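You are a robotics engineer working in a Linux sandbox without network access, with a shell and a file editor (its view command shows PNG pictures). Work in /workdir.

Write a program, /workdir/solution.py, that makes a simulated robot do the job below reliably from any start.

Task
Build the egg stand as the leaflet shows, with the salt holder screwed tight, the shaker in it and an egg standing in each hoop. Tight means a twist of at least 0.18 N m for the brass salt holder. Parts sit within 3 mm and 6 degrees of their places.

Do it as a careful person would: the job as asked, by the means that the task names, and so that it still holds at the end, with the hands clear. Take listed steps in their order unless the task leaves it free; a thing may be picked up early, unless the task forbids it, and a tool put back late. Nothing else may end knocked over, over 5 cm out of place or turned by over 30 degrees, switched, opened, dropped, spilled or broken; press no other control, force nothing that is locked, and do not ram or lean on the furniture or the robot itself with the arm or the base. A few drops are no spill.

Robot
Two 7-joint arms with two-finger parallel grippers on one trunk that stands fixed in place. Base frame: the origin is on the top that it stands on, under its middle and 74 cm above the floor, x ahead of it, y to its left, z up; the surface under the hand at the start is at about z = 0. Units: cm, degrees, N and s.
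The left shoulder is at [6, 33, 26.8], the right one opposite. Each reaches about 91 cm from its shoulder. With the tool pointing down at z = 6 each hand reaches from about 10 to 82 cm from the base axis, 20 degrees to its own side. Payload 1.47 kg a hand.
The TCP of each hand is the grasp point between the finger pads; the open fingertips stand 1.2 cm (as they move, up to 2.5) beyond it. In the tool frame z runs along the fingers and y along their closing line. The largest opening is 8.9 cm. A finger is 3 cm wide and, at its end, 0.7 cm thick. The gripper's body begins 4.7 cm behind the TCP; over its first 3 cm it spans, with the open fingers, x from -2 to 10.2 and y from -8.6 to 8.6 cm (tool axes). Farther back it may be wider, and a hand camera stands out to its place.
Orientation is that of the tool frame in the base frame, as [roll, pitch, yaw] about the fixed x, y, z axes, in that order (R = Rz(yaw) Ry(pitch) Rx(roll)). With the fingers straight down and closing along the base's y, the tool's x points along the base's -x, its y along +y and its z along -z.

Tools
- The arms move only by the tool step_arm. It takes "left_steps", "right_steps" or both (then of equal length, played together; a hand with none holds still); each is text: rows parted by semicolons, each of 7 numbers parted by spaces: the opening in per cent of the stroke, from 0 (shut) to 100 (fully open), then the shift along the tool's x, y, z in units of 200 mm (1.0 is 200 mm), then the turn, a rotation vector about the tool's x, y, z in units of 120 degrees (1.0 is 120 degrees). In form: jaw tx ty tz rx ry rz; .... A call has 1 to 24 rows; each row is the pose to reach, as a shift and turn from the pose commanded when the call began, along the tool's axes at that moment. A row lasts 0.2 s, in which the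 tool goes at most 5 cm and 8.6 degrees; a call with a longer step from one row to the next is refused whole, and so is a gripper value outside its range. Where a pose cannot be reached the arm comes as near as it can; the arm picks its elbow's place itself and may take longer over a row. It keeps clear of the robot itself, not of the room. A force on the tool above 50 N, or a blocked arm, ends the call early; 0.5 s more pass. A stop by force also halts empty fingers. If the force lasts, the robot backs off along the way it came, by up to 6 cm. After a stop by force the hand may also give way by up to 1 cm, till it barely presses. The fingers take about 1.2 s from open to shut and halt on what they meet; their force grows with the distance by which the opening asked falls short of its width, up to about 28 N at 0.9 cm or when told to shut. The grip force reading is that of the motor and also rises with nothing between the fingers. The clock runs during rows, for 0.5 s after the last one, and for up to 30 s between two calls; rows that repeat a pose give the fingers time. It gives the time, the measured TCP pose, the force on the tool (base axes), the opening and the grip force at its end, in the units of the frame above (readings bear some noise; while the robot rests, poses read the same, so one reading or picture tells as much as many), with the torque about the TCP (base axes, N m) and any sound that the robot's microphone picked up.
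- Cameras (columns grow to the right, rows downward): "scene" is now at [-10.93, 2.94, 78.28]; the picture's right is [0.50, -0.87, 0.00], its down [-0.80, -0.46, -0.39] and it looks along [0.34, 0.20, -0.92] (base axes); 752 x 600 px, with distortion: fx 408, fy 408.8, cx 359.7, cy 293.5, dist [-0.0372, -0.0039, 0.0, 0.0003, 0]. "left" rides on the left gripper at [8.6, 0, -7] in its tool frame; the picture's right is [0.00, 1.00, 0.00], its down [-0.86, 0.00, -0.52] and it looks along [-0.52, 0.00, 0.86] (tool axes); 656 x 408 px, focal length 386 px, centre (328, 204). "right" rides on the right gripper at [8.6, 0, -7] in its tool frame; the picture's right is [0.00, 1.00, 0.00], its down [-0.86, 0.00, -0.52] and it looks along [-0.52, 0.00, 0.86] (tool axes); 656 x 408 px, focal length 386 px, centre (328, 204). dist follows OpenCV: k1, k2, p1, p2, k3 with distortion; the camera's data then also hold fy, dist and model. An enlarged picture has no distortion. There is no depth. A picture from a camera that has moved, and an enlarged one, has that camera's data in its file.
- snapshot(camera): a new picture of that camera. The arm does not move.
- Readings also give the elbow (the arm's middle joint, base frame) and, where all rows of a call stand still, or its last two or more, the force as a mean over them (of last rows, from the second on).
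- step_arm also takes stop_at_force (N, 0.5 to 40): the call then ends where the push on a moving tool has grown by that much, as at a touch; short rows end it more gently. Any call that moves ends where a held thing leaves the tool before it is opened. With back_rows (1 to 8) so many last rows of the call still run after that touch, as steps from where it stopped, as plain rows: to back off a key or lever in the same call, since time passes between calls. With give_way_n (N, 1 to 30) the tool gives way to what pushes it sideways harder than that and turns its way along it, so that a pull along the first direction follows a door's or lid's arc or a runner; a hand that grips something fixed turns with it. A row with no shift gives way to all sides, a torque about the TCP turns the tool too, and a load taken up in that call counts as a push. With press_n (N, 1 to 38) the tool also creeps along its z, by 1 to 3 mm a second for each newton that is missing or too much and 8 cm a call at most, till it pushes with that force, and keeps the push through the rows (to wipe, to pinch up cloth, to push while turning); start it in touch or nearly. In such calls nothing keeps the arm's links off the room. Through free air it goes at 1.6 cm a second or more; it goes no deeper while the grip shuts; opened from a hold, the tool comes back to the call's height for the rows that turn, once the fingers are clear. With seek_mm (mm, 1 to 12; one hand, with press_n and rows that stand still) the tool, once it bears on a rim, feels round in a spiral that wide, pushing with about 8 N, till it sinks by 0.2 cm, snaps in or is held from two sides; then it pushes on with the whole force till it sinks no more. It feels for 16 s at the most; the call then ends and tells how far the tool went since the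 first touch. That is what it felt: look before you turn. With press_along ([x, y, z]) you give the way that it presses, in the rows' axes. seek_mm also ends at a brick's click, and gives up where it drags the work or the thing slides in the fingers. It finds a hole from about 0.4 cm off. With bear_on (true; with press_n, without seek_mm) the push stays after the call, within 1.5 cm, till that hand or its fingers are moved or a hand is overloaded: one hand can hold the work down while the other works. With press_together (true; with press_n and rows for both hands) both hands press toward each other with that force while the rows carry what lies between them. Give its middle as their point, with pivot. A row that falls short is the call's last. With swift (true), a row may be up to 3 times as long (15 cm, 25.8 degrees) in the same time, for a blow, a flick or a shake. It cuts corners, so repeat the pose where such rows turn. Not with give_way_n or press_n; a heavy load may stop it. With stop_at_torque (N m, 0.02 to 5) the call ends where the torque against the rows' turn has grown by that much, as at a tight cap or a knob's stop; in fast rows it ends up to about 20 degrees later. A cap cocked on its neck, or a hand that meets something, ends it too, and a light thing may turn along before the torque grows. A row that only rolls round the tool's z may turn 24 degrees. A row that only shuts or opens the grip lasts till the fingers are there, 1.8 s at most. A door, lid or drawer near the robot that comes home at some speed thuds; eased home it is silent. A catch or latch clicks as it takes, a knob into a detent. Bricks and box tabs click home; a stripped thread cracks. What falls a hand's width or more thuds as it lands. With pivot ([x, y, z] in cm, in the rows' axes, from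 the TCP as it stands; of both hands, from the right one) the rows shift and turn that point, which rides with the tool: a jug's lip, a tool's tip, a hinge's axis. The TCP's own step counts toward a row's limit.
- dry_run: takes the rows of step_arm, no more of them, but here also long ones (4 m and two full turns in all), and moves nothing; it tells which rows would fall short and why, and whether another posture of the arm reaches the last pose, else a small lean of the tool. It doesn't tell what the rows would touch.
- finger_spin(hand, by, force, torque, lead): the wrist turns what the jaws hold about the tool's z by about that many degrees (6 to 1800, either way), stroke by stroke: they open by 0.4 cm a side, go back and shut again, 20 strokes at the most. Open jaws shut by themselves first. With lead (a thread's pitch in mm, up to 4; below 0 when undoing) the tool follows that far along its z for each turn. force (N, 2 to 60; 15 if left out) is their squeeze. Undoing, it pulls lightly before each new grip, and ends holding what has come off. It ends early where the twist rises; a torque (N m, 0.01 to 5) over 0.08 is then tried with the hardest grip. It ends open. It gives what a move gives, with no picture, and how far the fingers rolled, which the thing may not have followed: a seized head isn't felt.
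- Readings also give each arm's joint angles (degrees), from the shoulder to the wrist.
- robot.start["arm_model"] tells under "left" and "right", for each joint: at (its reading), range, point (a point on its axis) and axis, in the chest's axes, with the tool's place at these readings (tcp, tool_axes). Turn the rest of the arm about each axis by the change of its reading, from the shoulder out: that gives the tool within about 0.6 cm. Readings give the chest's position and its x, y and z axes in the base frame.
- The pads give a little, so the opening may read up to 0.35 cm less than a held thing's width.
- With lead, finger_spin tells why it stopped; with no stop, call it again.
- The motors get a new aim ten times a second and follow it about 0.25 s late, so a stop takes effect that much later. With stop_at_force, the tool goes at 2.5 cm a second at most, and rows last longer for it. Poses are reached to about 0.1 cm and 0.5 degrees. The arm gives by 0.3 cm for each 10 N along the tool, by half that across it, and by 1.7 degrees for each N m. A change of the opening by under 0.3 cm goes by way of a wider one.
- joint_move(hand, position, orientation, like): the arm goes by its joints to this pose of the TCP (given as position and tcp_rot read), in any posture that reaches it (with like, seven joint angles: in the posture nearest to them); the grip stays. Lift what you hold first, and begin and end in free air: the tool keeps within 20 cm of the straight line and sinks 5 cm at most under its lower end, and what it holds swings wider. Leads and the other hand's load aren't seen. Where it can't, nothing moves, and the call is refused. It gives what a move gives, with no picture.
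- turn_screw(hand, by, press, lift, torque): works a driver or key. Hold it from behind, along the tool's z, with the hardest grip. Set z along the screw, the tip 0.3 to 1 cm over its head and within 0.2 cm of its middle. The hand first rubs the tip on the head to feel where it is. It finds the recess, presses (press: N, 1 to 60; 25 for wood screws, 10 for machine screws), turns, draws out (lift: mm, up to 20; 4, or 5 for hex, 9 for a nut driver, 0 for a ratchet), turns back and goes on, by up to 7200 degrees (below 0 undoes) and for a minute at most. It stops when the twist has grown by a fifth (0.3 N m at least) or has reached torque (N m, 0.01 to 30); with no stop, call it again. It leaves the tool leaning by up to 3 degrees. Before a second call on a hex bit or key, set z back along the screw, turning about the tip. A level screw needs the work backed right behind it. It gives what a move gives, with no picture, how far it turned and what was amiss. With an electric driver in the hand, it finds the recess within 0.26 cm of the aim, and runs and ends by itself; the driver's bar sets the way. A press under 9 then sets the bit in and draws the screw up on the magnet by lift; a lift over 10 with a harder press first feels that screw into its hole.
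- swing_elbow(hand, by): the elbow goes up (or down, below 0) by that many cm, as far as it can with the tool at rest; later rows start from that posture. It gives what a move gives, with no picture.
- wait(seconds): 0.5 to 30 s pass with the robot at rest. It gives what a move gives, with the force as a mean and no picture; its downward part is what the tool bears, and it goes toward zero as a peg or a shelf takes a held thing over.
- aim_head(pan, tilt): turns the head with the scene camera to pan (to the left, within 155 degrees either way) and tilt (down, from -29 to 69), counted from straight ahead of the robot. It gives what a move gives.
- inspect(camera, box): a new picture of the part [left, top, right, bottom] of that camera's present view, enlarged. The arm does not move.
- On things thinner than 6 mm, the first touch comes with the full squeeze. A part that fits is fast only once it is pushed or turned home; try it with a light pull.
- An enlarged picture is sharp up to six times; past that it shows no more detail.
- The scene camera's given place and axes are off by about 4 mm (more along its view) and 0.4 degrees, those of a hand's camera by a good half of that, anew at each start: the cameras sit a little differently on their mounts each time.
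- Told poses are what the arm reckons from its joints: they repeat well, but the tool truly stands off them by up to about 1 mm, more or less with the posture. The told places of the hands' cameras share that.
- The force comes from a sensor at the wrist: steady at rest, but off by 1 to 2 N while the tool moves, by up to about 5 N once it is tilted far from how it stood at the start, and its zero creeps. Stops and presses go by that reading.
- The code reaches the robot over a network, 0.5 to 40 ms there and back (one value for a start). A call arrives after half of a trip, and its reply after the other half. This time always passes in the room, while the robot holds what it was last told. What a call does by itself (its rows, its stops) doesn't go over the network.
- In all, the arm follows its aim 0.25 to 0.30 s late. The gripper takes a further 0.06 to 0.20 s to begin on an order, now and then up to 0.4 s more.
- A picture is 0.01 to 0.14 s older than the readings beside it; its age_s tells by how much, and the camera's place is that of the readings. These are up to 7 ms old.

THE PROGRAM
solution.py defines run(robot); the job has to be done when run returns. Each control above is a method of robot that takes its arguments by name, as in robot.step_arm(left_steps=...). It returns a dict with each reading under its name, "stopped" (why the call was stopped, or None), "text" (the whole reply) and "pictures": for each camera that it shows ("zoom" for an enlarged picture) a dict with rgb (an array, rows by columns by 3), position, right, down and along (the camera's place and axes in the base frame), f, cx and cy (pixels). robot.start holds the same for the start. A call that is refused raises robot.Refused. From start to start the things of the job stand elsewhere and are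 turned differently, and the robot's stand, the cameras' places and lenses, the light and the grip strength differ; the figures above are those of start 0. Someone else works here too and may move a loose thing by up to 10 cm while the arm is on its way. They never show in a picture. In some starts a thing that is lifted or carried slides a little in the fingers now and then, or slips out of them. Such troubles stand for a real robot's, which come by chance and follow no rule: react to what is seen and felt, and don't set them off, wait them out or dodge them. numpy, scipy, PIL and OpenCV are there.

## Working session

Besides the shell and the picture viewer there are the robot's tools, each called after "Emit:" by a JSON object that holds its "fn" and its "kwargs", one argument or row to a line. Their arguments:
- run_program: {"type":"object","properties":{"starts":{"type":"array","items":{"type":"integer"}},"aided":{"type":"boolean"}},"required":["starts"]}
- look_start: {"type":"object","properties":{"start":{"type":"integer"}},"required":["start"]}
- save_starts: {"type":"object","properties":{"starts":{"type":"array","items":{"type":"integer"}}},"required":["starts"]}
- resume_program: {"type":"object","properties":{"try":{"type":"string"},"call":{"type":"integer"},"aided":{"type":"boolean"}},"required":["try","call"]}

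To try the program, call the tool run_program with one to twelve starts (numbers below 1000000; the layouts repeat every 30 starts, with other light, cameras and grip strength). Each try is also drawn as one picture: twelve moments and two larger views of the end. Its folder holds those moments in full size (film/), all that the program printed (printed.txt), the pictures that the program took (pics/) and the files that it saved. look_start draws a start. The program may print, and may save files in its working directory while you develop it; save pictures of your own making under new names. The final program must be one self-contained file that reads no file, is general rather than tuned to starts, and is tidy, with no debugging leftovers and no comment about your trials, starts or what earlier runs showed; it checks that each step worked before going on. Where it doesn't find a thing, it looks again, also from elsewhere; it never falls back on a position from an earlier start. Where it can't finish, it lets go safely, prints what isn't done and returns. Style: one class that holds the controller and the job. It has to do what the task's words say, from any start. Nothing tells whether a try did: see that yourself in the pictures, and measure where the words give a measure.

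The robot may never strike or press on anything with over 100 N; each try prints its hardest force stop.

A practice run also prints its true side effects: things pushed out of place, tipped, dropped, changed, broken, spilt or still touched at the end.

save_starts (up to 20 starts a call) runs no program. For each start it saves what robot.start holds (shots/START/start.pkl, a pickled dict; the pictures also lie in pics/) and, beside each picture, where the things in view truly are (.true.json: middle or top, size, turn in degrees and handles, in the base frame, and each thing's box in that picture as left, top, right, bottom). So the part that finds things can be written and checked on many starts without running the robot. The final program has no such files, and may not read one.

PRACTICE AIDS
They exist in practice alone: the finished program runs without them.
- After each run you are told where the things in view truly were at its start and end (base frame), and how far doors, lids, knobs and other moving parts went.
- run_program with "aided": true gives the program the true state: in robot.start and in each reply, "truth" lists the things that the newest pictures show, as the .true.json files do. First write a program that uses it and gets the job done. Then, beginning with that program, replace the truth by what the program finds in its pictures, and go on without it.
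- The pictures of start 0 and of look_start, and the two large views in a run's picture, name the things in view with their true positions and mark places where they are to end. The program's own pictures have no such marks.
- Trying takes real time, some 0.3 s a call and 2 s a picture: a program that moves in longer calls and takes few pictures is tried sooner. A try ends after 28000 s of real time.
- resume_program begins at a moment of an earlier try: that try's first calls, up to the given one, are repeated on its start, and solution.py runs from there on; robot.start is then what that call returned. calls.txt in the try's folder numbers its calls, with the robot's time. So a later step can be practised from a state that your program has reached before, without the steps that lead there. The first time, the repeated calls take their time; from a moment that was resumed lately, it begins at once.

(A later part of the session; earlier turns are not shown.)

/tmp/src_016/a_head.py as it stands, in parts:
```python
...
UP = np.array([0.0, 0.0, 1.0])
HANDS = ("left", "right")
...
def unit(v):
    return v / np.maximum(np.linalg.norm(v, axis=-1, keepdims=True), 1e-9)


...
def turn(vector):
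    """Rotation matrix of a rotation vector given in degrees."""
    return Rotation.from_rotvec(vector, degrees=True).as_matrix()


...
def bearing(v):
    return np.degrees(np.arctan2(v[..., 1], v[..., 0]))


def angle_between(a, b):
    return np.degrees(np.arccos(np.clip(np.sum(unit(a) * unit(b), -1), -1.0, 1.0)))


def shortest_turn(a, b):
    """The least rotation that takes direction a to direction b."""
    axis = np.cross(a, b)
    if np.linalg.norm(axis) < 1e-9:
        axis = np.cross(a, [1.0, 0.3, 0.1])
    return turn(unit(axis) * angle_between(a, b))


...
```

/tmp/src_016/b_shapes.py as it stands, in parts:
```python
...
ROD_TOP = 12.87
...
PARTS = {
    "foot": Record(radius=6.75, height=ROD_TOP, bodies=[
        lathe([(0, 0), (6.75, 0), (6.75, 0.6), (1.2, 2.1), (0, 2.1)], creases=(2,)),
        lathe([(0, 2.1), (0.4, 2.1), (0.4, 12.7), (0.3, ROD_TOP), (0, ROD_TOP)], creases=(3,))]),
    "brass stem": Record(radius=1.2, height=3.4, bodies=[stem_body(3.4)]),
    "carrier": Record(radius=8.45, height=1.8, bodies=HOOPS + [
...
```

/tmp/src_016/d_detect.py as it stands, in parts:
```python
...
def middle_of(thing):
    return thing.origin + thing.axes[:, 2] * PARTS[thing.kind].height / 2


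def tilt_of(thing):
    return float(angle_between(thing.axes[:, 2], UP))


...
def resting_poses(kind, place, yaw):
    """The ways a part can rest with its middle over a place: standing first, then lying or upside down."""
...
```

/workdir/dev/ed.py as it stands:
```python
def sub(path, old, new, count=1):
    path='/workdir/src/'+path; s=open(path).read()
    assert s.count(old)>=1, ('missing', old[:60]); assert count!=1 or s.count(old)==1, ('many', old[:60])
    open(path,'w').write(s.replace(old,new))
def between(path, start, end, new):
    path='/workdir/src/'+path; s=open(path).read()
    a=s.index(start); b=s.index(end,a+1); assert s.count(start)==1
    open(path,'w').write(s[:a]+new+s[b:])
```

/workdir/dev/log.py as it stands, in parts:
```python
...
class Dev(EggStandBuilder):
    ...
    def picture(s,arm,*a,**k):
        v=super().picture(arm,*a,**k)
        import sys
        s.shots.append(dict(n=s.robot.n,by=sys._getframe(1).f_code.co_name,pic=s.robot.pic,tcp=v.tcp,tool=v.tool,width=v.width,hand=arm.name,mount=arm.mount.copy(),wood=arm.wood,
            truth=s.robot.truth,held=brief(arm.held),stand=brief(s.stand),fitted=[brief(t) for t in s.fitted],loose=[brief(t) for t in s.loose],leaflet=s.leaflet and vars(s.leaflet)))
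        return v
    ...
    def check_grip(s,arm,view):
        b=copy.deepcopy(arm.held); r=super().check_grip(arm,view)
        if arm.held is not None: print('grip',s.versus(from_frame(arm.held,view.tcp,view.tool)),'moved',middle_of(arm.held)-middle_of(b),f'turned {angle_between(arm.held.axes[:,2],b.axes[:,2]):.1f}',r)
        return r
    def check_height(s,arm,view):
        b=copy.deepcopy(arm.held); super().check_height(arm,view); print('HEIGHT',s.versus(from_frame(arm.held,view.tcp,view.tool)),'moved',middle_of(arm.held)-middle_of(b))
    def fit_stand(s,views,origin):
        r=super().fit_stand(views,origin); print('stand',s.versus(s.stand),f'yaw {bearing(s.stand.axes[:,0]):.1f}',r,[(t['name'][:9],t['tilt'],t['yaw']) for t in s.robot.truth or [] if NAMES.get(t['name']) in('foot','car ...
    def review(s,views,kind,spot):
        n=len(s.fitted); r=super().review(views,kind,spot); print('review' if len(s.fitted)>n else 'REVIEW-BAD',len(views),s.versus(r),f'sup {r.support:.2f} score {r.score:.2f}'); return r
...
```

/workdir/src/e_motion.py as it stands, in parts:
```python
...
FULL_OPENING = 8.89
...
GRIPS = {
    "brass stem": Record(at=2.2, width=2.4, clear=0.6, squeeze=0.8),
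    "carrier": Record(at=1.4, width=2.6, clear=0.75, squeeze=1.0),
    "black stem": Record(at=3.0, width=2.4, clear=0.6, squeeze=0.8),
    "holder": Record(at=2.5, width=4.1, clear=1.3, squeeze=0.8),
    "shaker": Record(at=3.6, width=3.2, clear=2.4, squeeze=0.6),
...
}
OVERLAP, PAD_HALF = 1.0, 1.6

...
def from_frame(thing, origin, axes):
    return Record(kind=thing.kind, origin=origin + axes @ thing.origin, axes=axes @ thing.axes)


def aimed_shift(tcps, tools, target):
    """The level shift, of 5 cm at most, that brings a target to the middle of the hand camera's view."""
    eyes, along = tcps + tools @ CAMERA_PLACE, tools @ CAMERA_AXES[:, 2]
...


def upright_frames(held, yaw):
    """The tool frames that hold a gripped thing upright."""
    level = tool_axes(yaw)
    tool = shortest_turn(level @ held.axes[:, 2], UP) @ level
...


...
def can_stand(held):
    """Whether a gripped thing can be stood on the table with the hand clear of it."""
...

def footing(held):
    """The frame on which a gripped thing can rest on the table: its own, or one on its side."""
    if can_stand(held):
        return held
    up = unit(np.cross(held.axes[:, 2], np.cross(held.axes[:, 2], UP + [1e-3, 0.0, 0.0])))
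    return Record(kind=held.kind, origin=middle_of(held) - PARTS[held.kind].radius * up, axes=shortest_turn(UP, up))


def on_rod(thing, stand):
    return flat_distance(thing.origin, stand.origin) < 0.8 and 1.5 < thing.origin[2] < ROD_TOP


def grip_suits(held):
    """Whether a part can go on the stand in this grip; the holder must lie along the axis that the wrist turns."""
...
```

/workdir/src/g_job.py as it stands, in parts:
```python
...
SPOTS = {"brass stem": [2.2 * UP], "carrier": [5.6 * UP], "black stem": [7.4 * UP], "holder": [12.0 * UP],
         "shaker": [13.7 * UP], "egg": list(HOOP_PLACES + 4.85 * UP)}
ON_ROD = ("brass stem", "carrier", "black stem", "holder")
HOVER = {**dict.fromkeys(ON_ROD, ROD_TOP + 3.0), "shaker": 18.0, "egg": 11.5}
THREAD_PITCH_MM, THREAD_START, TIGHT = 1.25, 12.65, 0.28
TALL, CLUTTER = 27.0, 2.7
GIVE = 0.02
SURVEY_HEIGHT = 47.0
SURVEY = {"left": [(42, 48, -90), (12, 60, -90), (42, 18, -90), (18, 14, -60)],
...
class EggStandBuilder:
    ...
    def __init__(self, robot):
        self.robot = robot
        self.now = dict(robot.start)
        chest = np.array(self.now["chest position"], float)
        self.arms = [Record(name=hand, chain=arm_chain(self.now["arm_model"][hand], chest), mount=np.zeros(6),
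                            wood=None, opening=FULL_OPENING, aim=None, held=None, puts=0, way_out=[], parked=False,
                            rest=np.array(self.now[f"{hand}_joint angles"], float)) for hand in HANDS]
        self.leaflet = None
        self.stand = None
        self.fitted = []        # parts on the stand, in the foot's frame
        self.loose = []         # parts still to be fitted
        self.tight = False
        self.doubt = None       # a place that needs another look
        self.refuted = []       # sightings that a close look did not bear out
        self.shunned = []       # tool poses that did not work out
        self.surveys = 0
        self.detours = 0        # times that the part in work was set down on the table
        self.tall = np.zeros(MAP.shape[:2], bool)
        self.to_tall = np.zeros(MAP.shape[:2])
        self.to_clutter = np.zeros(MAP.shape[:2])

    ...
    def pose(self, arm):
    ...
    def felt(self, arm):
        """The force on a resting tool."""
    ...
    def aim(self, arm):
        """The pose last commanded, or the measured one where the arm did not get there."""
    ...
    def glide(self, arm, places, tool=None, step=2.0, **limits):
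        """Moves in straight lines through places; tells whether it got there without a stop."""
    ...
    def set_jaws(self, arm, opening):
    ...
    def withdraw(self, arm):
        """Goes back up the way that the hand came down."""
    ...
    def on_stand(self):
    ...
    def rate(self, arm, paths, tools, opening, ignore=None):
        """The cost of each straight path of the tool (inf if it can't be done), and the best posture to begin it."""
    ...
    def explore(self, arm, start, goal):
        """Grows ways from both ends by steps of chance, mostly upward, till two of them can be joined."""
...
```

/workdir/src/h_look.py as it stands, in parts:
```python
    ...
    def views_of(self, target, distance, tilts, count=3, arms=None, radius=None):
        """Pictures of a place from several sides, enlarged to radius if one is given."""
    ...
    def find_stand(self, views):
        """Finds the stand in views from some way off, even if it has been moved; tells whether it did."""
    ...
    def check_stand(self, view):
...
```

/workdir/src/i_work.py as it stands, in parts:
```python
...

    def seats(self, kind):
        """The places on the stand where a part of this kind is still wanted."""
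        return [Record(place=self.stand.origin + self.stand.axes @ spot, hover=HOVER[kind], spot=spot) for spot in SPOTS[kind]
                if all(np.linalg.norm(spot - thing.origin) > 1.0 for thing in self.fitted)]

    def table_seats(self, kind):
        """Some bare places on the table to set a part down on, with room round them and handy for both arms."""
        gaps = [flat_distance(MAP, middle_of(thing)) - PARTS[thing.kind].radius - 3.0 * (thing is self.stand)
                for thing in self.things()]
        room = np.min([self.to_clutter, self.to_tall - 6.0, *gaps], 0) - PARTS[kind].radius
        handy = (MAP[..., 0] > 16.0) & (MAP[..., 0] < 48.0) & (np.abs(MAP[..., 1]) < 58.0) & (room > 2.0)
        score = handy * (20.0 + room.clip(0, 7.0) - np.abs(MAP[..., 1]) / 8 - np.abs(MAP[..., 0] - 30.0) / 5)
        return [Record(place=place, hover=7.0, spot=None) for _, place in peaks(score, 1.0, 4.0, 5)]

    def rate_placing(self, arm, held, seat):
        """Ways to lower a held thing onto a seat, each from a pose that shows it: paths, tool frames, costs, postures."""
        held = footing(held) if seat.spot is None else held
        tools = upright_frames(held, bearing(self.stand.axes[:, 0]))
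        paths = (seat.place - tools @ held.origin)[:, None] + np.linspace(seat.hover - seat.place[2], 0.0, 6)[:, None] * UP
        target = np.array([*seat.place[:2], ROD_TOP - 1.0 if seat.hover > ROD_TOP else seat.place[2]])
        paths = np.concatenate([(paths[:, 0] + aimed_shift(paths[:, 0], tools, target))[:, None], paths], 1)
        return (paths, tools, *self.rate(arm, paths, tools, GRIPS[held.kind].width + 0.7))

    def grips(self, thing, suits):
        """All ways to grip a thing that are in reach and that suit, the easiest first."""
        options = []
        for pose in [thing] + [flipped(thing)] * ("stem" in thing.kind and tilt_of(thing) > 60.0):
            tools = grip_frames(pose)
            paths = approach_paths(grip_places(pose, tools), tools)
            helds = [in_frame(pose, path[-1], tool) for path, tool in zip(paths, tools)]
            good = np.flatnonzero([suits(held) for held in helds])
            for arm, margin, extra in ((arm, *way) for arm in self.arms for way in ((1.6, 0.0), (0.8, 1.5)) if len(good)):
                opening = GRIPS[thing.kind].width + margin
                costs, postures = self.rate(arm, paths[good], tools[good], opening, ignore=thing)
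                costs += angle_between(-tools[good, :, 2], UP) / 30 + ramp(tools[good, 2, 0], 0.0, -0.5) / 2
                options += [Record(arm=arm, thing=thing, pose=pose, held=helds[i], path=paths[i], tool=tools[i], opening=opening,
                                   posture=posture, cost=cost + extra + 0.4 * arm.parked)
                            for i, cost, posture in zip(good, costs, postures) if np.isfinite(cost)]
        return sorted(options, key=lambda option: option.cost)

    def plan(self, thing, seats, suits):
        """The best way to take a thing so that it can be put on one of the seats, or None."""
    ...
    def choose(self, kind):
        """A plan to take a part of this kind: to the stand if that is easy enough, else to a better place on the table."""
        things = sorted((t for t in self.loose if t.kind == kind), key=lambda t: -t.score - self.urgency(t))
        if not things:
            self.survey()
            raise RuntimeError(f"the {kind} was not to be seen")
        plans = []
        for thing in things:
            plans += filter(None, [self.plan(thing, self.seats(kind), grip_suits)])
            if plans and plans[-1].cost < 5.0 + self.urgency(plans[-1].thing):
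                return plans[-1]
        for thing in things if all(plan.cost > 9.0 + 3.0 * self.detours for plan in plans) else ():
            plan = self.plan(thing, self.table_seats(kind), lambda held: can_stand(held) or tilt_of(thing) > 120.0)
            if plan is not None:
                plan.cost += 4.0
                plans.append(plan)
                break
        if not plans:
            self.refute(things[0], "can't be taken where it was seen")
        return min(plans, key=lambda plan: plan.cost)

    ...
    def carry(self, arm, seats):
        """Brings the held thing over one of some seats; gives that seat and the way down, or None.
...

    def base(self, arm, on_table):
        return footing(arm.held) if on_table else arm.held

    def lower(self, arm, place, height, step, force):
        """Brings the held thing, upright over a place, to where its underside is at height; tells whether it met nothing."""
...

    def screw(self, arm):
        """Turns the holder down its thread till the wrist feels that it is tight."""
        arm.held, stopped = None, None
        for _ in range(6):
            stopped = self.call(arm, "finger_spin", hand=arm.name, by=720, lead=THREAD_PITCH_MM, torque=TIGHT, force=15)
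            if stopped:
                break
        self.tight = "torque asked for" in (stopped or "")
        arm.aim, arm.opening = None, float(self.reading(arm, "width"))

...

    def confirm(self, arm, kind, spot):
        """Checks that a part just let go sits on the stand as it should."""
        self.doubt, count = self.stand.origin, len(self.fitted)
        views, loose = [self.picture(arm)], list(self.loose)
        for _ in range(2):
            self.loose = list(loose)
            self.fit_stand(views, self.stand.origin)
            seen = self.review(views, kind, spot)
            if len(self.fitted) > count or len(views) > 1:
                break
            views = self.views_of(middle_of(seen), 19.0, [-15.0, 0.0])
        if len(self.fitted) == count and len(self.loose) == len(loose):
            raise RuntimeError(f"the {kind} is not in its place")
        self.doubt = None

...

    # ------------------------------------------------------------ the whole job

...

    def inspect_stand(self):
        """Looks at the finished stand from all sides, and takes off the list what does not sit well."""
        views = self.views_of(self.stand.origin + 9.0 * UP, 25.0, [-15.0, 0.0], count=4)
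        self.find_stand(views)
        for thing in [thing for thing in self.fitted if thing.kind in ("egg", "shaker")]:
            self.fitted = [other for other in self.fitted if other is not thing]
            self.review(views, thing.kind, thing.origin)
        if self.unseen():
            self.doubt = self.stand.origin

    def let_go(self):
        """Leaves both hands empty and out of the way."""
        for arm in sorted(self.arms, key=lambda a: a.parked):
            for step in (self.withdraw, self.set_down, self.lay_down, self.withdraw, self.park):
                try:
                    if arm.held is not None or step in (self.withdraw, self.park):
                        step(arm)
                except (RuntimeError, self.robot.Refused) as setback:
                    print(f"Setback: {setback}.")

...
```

```bash
cd /workdir && python3 - <<'EOF'
exec(open('dev/ed.py').read())
between('i_work.py','    def seats(self','    def table_seats','''    def seats(self, kind, leaving=None):
        """The free places on the stand for a part of this kind; that of the part leaving counts as free."""
        taken = [thing.origin for thing in self.on_stand() + self.loose if thing.kind == kind and thing is not leaving]
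        seats = [Record(place=self.stand.origin + self.stand.axes @ spot, hover=HOVER[kind], spot=spot)
                 for spot in SPOTS[kind]]
        return [seat for seat in seats if all(np.linalg.norm(seat.place - origin) > 3.0 for origin in taken)]

''')
between('i_work.py','    def rate_placing(self','    def grips(self','''    def rate_placing(self, arm, held, seat):
        """Ways to lower a held thing onto a seat, each from a pose that shows it: paths, tools, costs, postures."""
        held = bearing_frame(held, seat)
        tools = upright_frames(held, bearing(self.stand.axes[:, 0]))
        heights = np.linspace(seat.hover - seat.place[2], 0.0, 6)
        paths = (seat.place - tools @ held.origin)[:, None] + heights[:, None] * UP
        target = np.array([*seat.place[:2], ROD_TOP - 1.0 if seat.hover > ROD_TOP else seat.place[2]])
        paths = np.concatenate([(paths[:, 0] + aimed_shift(paths[:, 0], tools, target))[:, None], paths], 1)
        return (paths, tools, *self.rate(arm, paths, tools, GRIPS[held.kind].width + RELEASE))

''')
sub('i_work.py','self.plan(thing, self.seats(kind), grip_suits)','self.plan(thing, self.seats(kind, thing), grip_suits)')
between('e_motion.py','def footing(held):','def on_rod','''def bearing_frame(held, seat):
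    """The frame on which a gripped thing will rest on a seat: its own, or on the table perhaps one on its side."""
    if seat.spot is not None or can_stand(held):
        return held
    up = unit(np.cross(held.axes[:, 2], np.cross(held.axes[:, 2], UP + [1e-3, 0.0, 0.0])))
    return Record(kind=held.kind, origin=middle_of(held) - PARTS[held.kind].radius * up, axes=shortest_turn(UP, up))


''')
sub('e_motion.py','OVERLAP, PAD_HALF = 1.0, 1.6','OVERLAP, PAD_HALF, RELEASE = 1.0, 1.6, 0.7')
between('i_work.py','    def base(self','    def screw(self','''    def lower(self, arm, seat, height, step, force):
        """Brings the held thing upright over a seat, its underside to height; tells whether it met nothing."""
        held, tool = bearing_frame(arm.held, seat), self.aim(arm)[1]
        tool = shortest_turn(tool @ held.axes[:, 2], UP) @ tool
        return self.glide(arm, [*seat.place[:2], height] - tool @ held.origin, tool, step, stop_at_force=force)

    def underside(self, arm, seat):
        return from_frame(bearing_frame(arm.held, seat), *self.pose(arm)).origin[2]

    def come_over(self, arm, seat, height):
        """Brings the held thing over a seat and down to height, checks its grip there and notes the force at rest."""
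        arm.way_out = [self.pose(arm)[0] + 2.0 * UP]
        clear = self.lower(arm, seat, seat.hover, 1.0, 6.0)
        arm.way_out.insert(0, self.pose(arm)[0])
        clear = clear and self.lower(arm, seat, height, 0.5, 5.0)
        self.check_grip(arm, self.picture(arm))
        if not (clear and self.lower(arm, seat, height, 0.2, 5.0)):
            raise RuntimeError(f"the hand met something while it brought the {arm.held.kind}")
        arm.unloaded = self.felt(arm)

    def give_way(self, arm, seat):
        """Shifts a seat a little along the sideways push that the hand feels."""
        seat.place = seat.place + GIVE * (self.felt(arm) - arm.unloaded).clip(-5.0, 5.0) * [1, 1, 0]

    def ease_down(self, arm, seat, height, enough, step, force):
        """Lowers toward height till the underside is below enough; after a touch it gives way and tries again."""
        for again in range(6):
            self.lower(arm, seat, height, step, force * (1 + again / 4))
            if self.underside(arm, seat) < enough:
                return
            self.give_way(arm, seat)
            if seat.hover > ROD_TOP and arm.held.kind in ON_ROD and self.underside(arm, seat) < THREADED:
                self.check_height(arm, self.picture(arm))
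            else:
                self.check_grip(arm, self.picture(arm))
            if self.underside(arm, seat) < enough:
                return
            self.lower(arm, seat, self.underside(arm, seat) + 0.08, 0.1, 10.0)
        raise RuntimeError(f"the {arm.held.kind} does not go down")

    def release(self, arm):
        """Lets go; gives the thing as it was left."""
        thing, arm.held = from_frame(arm.held, *self.pose(arm)), None
        self.set_jaws(arm, GRIPS[thing.kind].width + RELEASE)
        return thing

    def put(self, arm):
        """Puts the held part on the stand, or on the table if its grip is of no use for that."""
        kind, planned, seats = arm.held.kind, arm.held, self.seats(arm.held.kind)
        arm.puts += 1
        way = self.carry(arm, seats) if seats and arm.puts <= 3 and grip_suits(planned) else None
        view = None if way is None else self.picture(arm)
        if view is None or not self.check_grip(arm, view):
            self.set_down(arm)
            return
        seat, path = way
        self.check_stand(view)
        expected, seat.place = seat.place, self.stand.origin + self.stand.axes @ seat.spot
        slid = angle_between(planned.axes[:, 2], arm.held.axes[:, 2]) > 4.0 or not grip_suits(arm.held)
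        if slid or np.linalg.norm(seat.place - expected) > 0.6:
            return
        self.shunned.append((arm.name, path[-1], view.tool))
        self.come_over(arm, seat, CHECK_HEIGHT[kind])
        self.seat_part(arm, seat)
        del self.shunned[-1]
        self.withdraw(arm)
        self.doubt, views = self.stand.origin, [self.picture(arm)]
        self.fit_stand(views, self.stand.origin)
        if not self.confirm(views, kind, seat.spot):
            raise RuntimeError(f"the {kind} is not in its place")
        self.doubt = None

    def seat_part(self, arm, seat):
        """Takes the held part from just over its seat all the way home, and lets go."""
        kind, home = arm.held.kind, seat.place[2]
        if not grip_suits(arm.held):
            raise RuntimeError(f"the {kind} has slid in the fingers")
        if kind == "holder":
            self.ease_down(arm, seat, home, THREAD_START, 0.08, 3.0)
            self.screw(arm)
            return
        if kind in ON_ROD:
            self.ease_down(arm, seat, THREADED - 0.4, THREADED, 0.1, 6.0)
            self.give_way(arm, seat)
        if kind != "egg":
            self.ease_down(arm, seat, home + 0.6, home + 0.9, 0.4, 10.0 if kind in ON_ROD else 6.0)
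        self.ease_down(arm, seat, home - 0.5, home + 0.3, 0.08, 5.0 if kind in ON_ROD else 2.0)
        left = self.release(arm)
        if kind == "carrier":
            self.stand.axes = turn(bearing(left.axes[:, 0]) * UP)

''')
between('i_work.py','    def confirm(self','    # ------------------------------------------------------------ the whole job','''    def confirm(self, views, kind, spot):
        """Reviews a part on the stand, from close by if the views leave a doubt; tells whether it is there."""
        count, loose = len(self.fitted), list(self.loose)
        seen = self.review(views, kind, spot)
        if len(self.fitted) == count:
            self.loose = loose + [seen]
            views = self.views_of(middle_of(seen), 19.0, [-15.0, 0.0])
            self.loose = list(loose)
            self.fit_stand(views, self.stand.origin)
            self.review(views, kind, spot)
        return len(self.fitted) > count or len(self.loose) > len(loose)

    def set_down(self, arm):
        """Stands or lays the held thing on a bare place of the table."""
        seats = self.table_seats(arm.held.kind)
        way = self.carry(arm, seats) if seats else None
        if way is None:
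            raise RuntimeError(f"there is no room to set the {arm.held.kind} down")
        self.detours += 1
        self.check_grip(arm, self.picture(arm))
        self.come_over(arm, way[0], 1.5)
        self.ease_down(arm, way[0], -0.6, 0.4, 0.1, 2.0)
        thing = self.release(arm)
        if tilt_of(thing) < 20.0:
            thing = resting_poses(thing.kind, middle_of(thing), bearing(thing.axes[:, 0]))[0]
        self.loose.append(Record(**vars(thing), score=1.0, studied=False))
        self.withdraw(arm)

''')
between('i_work.py','    def inspect_stand(self','    def let_go(self','''    def inspect_stand(self):
        """Looks at the finished stand from all sides, and takes off the list what does not sit well."""
        views = self.views_of(self.stand.origin + 9.0 * UP, 25.0, [-15.0, 0.0], count=4)
        self.find_stand(views)
        for thing in [thing for thing in self.fitted if thing.kind not in ON_ROD]:
            self.fitted = [other for other in self.fitted if other is not thing]
            if not self.confirm(views, thing.kind, thing.origin):
                self.doubt = self.stand.origin

''')
sub('g_job.py','''THREAD_PITCH_MM, THREAD_START, TIGHT = 1.25, 12.65, 0.28
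TALL, CLUTTER = 27.0, 2.7
GIVE = 0.02
''','''CHECK_HEIGHT = {**dict.fromkeys(ON_ROD, ROD_TOP + 0.6), "shaker": 16.2, "egg": 6.2}
THREADED, THREAD_START = ROD_TOP - 0.5, 12.65       # heights of an underside that is on the rod, and on its thread
THREAD_PITCH_MM, TIGHT = 1.25, 0.28                 # TIGHT in N m
TALL, CLUTTER = 27.0, 2.7                           # heights taken for unknown things far from the parts, and near
GIVE = 0.02                                         # cm that a seat is shifted for each N of sideways push
''')
sub('g_job.py','''wood=None, opening=FULL_OPENING, aim=None, held=None, puts=0, way_out=[], parked=False,
                            rest=np.array(self.now[f"{hand}_joint angles"], float)) for hand in HANDS]''','''wood=None, opening=FULL_OPENING, aim=None, held=None, unloaded=None, puts=0, way_out=[],
                            parked=False, rest=np.array(self.now[f"{hand}_joint angles"], float)) for hand in HANDS]''')
EOF
grep -n "footing\|ROD_TOP =" src/*.py dev/log.py; cat src/b_shapes.py | sed -n 1,60p
```

```text
src/b_shapes.py:28:ROD_TOP = 12.87


# ---------------------------------------------------------------- the parts' shapes

def lathe(profile, creases, at=(0.0, 0.0, 0.0)):
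    """A turned body. The profile (radius, height) runs from its underside over the outside
    to its top; creases lists the corners that show as an edge from any side."""
    profile = np.array(profile, float)
    cell = 0.02
    solid = np.zeros((int(profile[:, 1].max() / cell) + 8, int(profile[:, 0].max() / cell) + 8), np.uint8)
    cv2.fillPoly(solid, [np.round(profile / cell).astype(np.int32) + [0, 3]], 1)
    solid = cv2.erode(solid, np.ones((3, 3), np.uint8))
    return Record(profile=profile, creases=list(creases), solid=solid > 0, cell=cell, at=np.array(at, float),
                  extent=float(np.hypot(2 * profile[:, 0].max(), profile[:, 1].max())))


def stem_body(h):
    return lathe([(0.44, 0.1), (0.54, 0), (1.2, 0), (1.2, 0.3), (1.05, 0.65), (1.05, h - 0.65), (1.2, h - 0.3),
                  (1.2, h), (0.54, h), (0.44, h - 0.1), (0.44, h - 0.2)], creases=(0, 2, 7, 9))


def egg_body():
    t = np.linspace(0.0, math.pi, 41)
    radius = 2.2 * np.sin(t) * (1 + 0.075 * np.cos(t))
    return lathe(np.stack([radius, 2.85 * (1 - np.cos(t))], 1), creases=())


ROD_TOP = 12.87
HOOP_CIRCLE, HOOP_INNER, HOOP_OUTER, HOOP_HEIGHT = 6.2, 1.725, 2.255, 0.4
HOOP_PLACES = HOOP_CIRCLE * heading(np.arange(6) * 60.0)
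HOOPS = [lathe([(HOOP_INNER, 0), (HOOP_OUTER, 0), (HOOP_OUTER, HOOP_HEIGHT), (HOOP_INNER, HOOP_HEIGHT)],
               creases=(2, 3), at=place) for place in HOOP_PLACES]

# A part's frame has its origin in the middle of its underside and z along its axis.
PARTS = {
    "foot": Record(radius=6.75, height=ROD_TOP, bodies=[
        lathe([(0, 0), (6.75, 0), (6.75, 0.6), (1.2, 2.1), (0, 2.1)], creases=(2,)),
        lathe([(0, 2.1), (0.4, 2.1), (0.4, 12.7), (0.3, ROD_TOP), (0, ROD_TOP)], creases=(3,))]),
    "brass stem": Record(radius=1.2, height=3.4, bodies=[stem_body(3.4)]),
    "carrier": Record(radius=8.45, height=1.8, bodies=HOOPS + [
        lathe([(0.44, 0), (1.3, 0), (1.3, 1.8), (0.54, 1.8), (0.44, 1.7), (0.44, 1.6)], creases=(2, 4))]),
    "black stem": Record(radius=1.2, height=4.6, bodies=[stem_body(4.6)]),
    "holder": Record(radius=2.05, height=3.6, bodies=[
        lathe([(0.4, 0), (1.1, 0), (1.1, 1.4), (2.05, 1.4), (2.05, 3.6), (1.845, 3.6), (1.845, 1.7), (0, 1.7),
               (0, 1.0), (0.4, 1.0)], creases=(0, 1, 3, 4, 5))]),
    "shaker": Record(radius=1.6, height=6.3, bodies=[
        lathe([(0, 0), (1.5, 0), (1.6, 0.15), (1.6, 4.4), (1.48, 4.77), (1.48, 5.58), (0.7, 6.28), (0, 6.28)],
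              creases=(1, 4, 5))]),
    "egg": Record(radius=2.2, height=5.7, bodies=[egg_body()]),
}


def is_inside(body, points):
    points = points - body.at
    row = np.round(points[..., 2] / body.cell).astype(int) + 3
    col = np.round(np.hypot(points[..., 0], points[..., 1]) / body.cell).astype(int)
    return body.solid[row.clip(0, body.solid.shape[0] - 1), col.clip(0, body.solid.shape[1] - 1)]


def body_edges(body, eye, gap):
```

```bash
cd /workdir && python3 - <<'EOF'
exec(open('dev/ed.py').read())
sub('i_work.py','if seat.hover > ROD_TOP and arm.held.kind in ON_ROD and','if seat.spot is not None and arm.held.kind in ON_ROD and')
sub('i_work.py','''            self.loose = loose + [seen]
            views = self.views_of(middle_of(seen), 19.0, [-15.0, 0.0])
            self.loose = list(loose)
''','''            try:
                self.loose = loose + [seen]
                views = self.views_of(middle_of(seen), 19.0, [-15.0, 0.0])
            finally:
                self.loose = list(loose)
''')
EOF
cat src/*.py dev/log.py > solution.py && python3 -m pyflakes solution.py 2>&1 | head; python3 -c "import ast;ast.parse(open('solution.py').read())"
```

```text
python3.13: No module named pyflakes
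```

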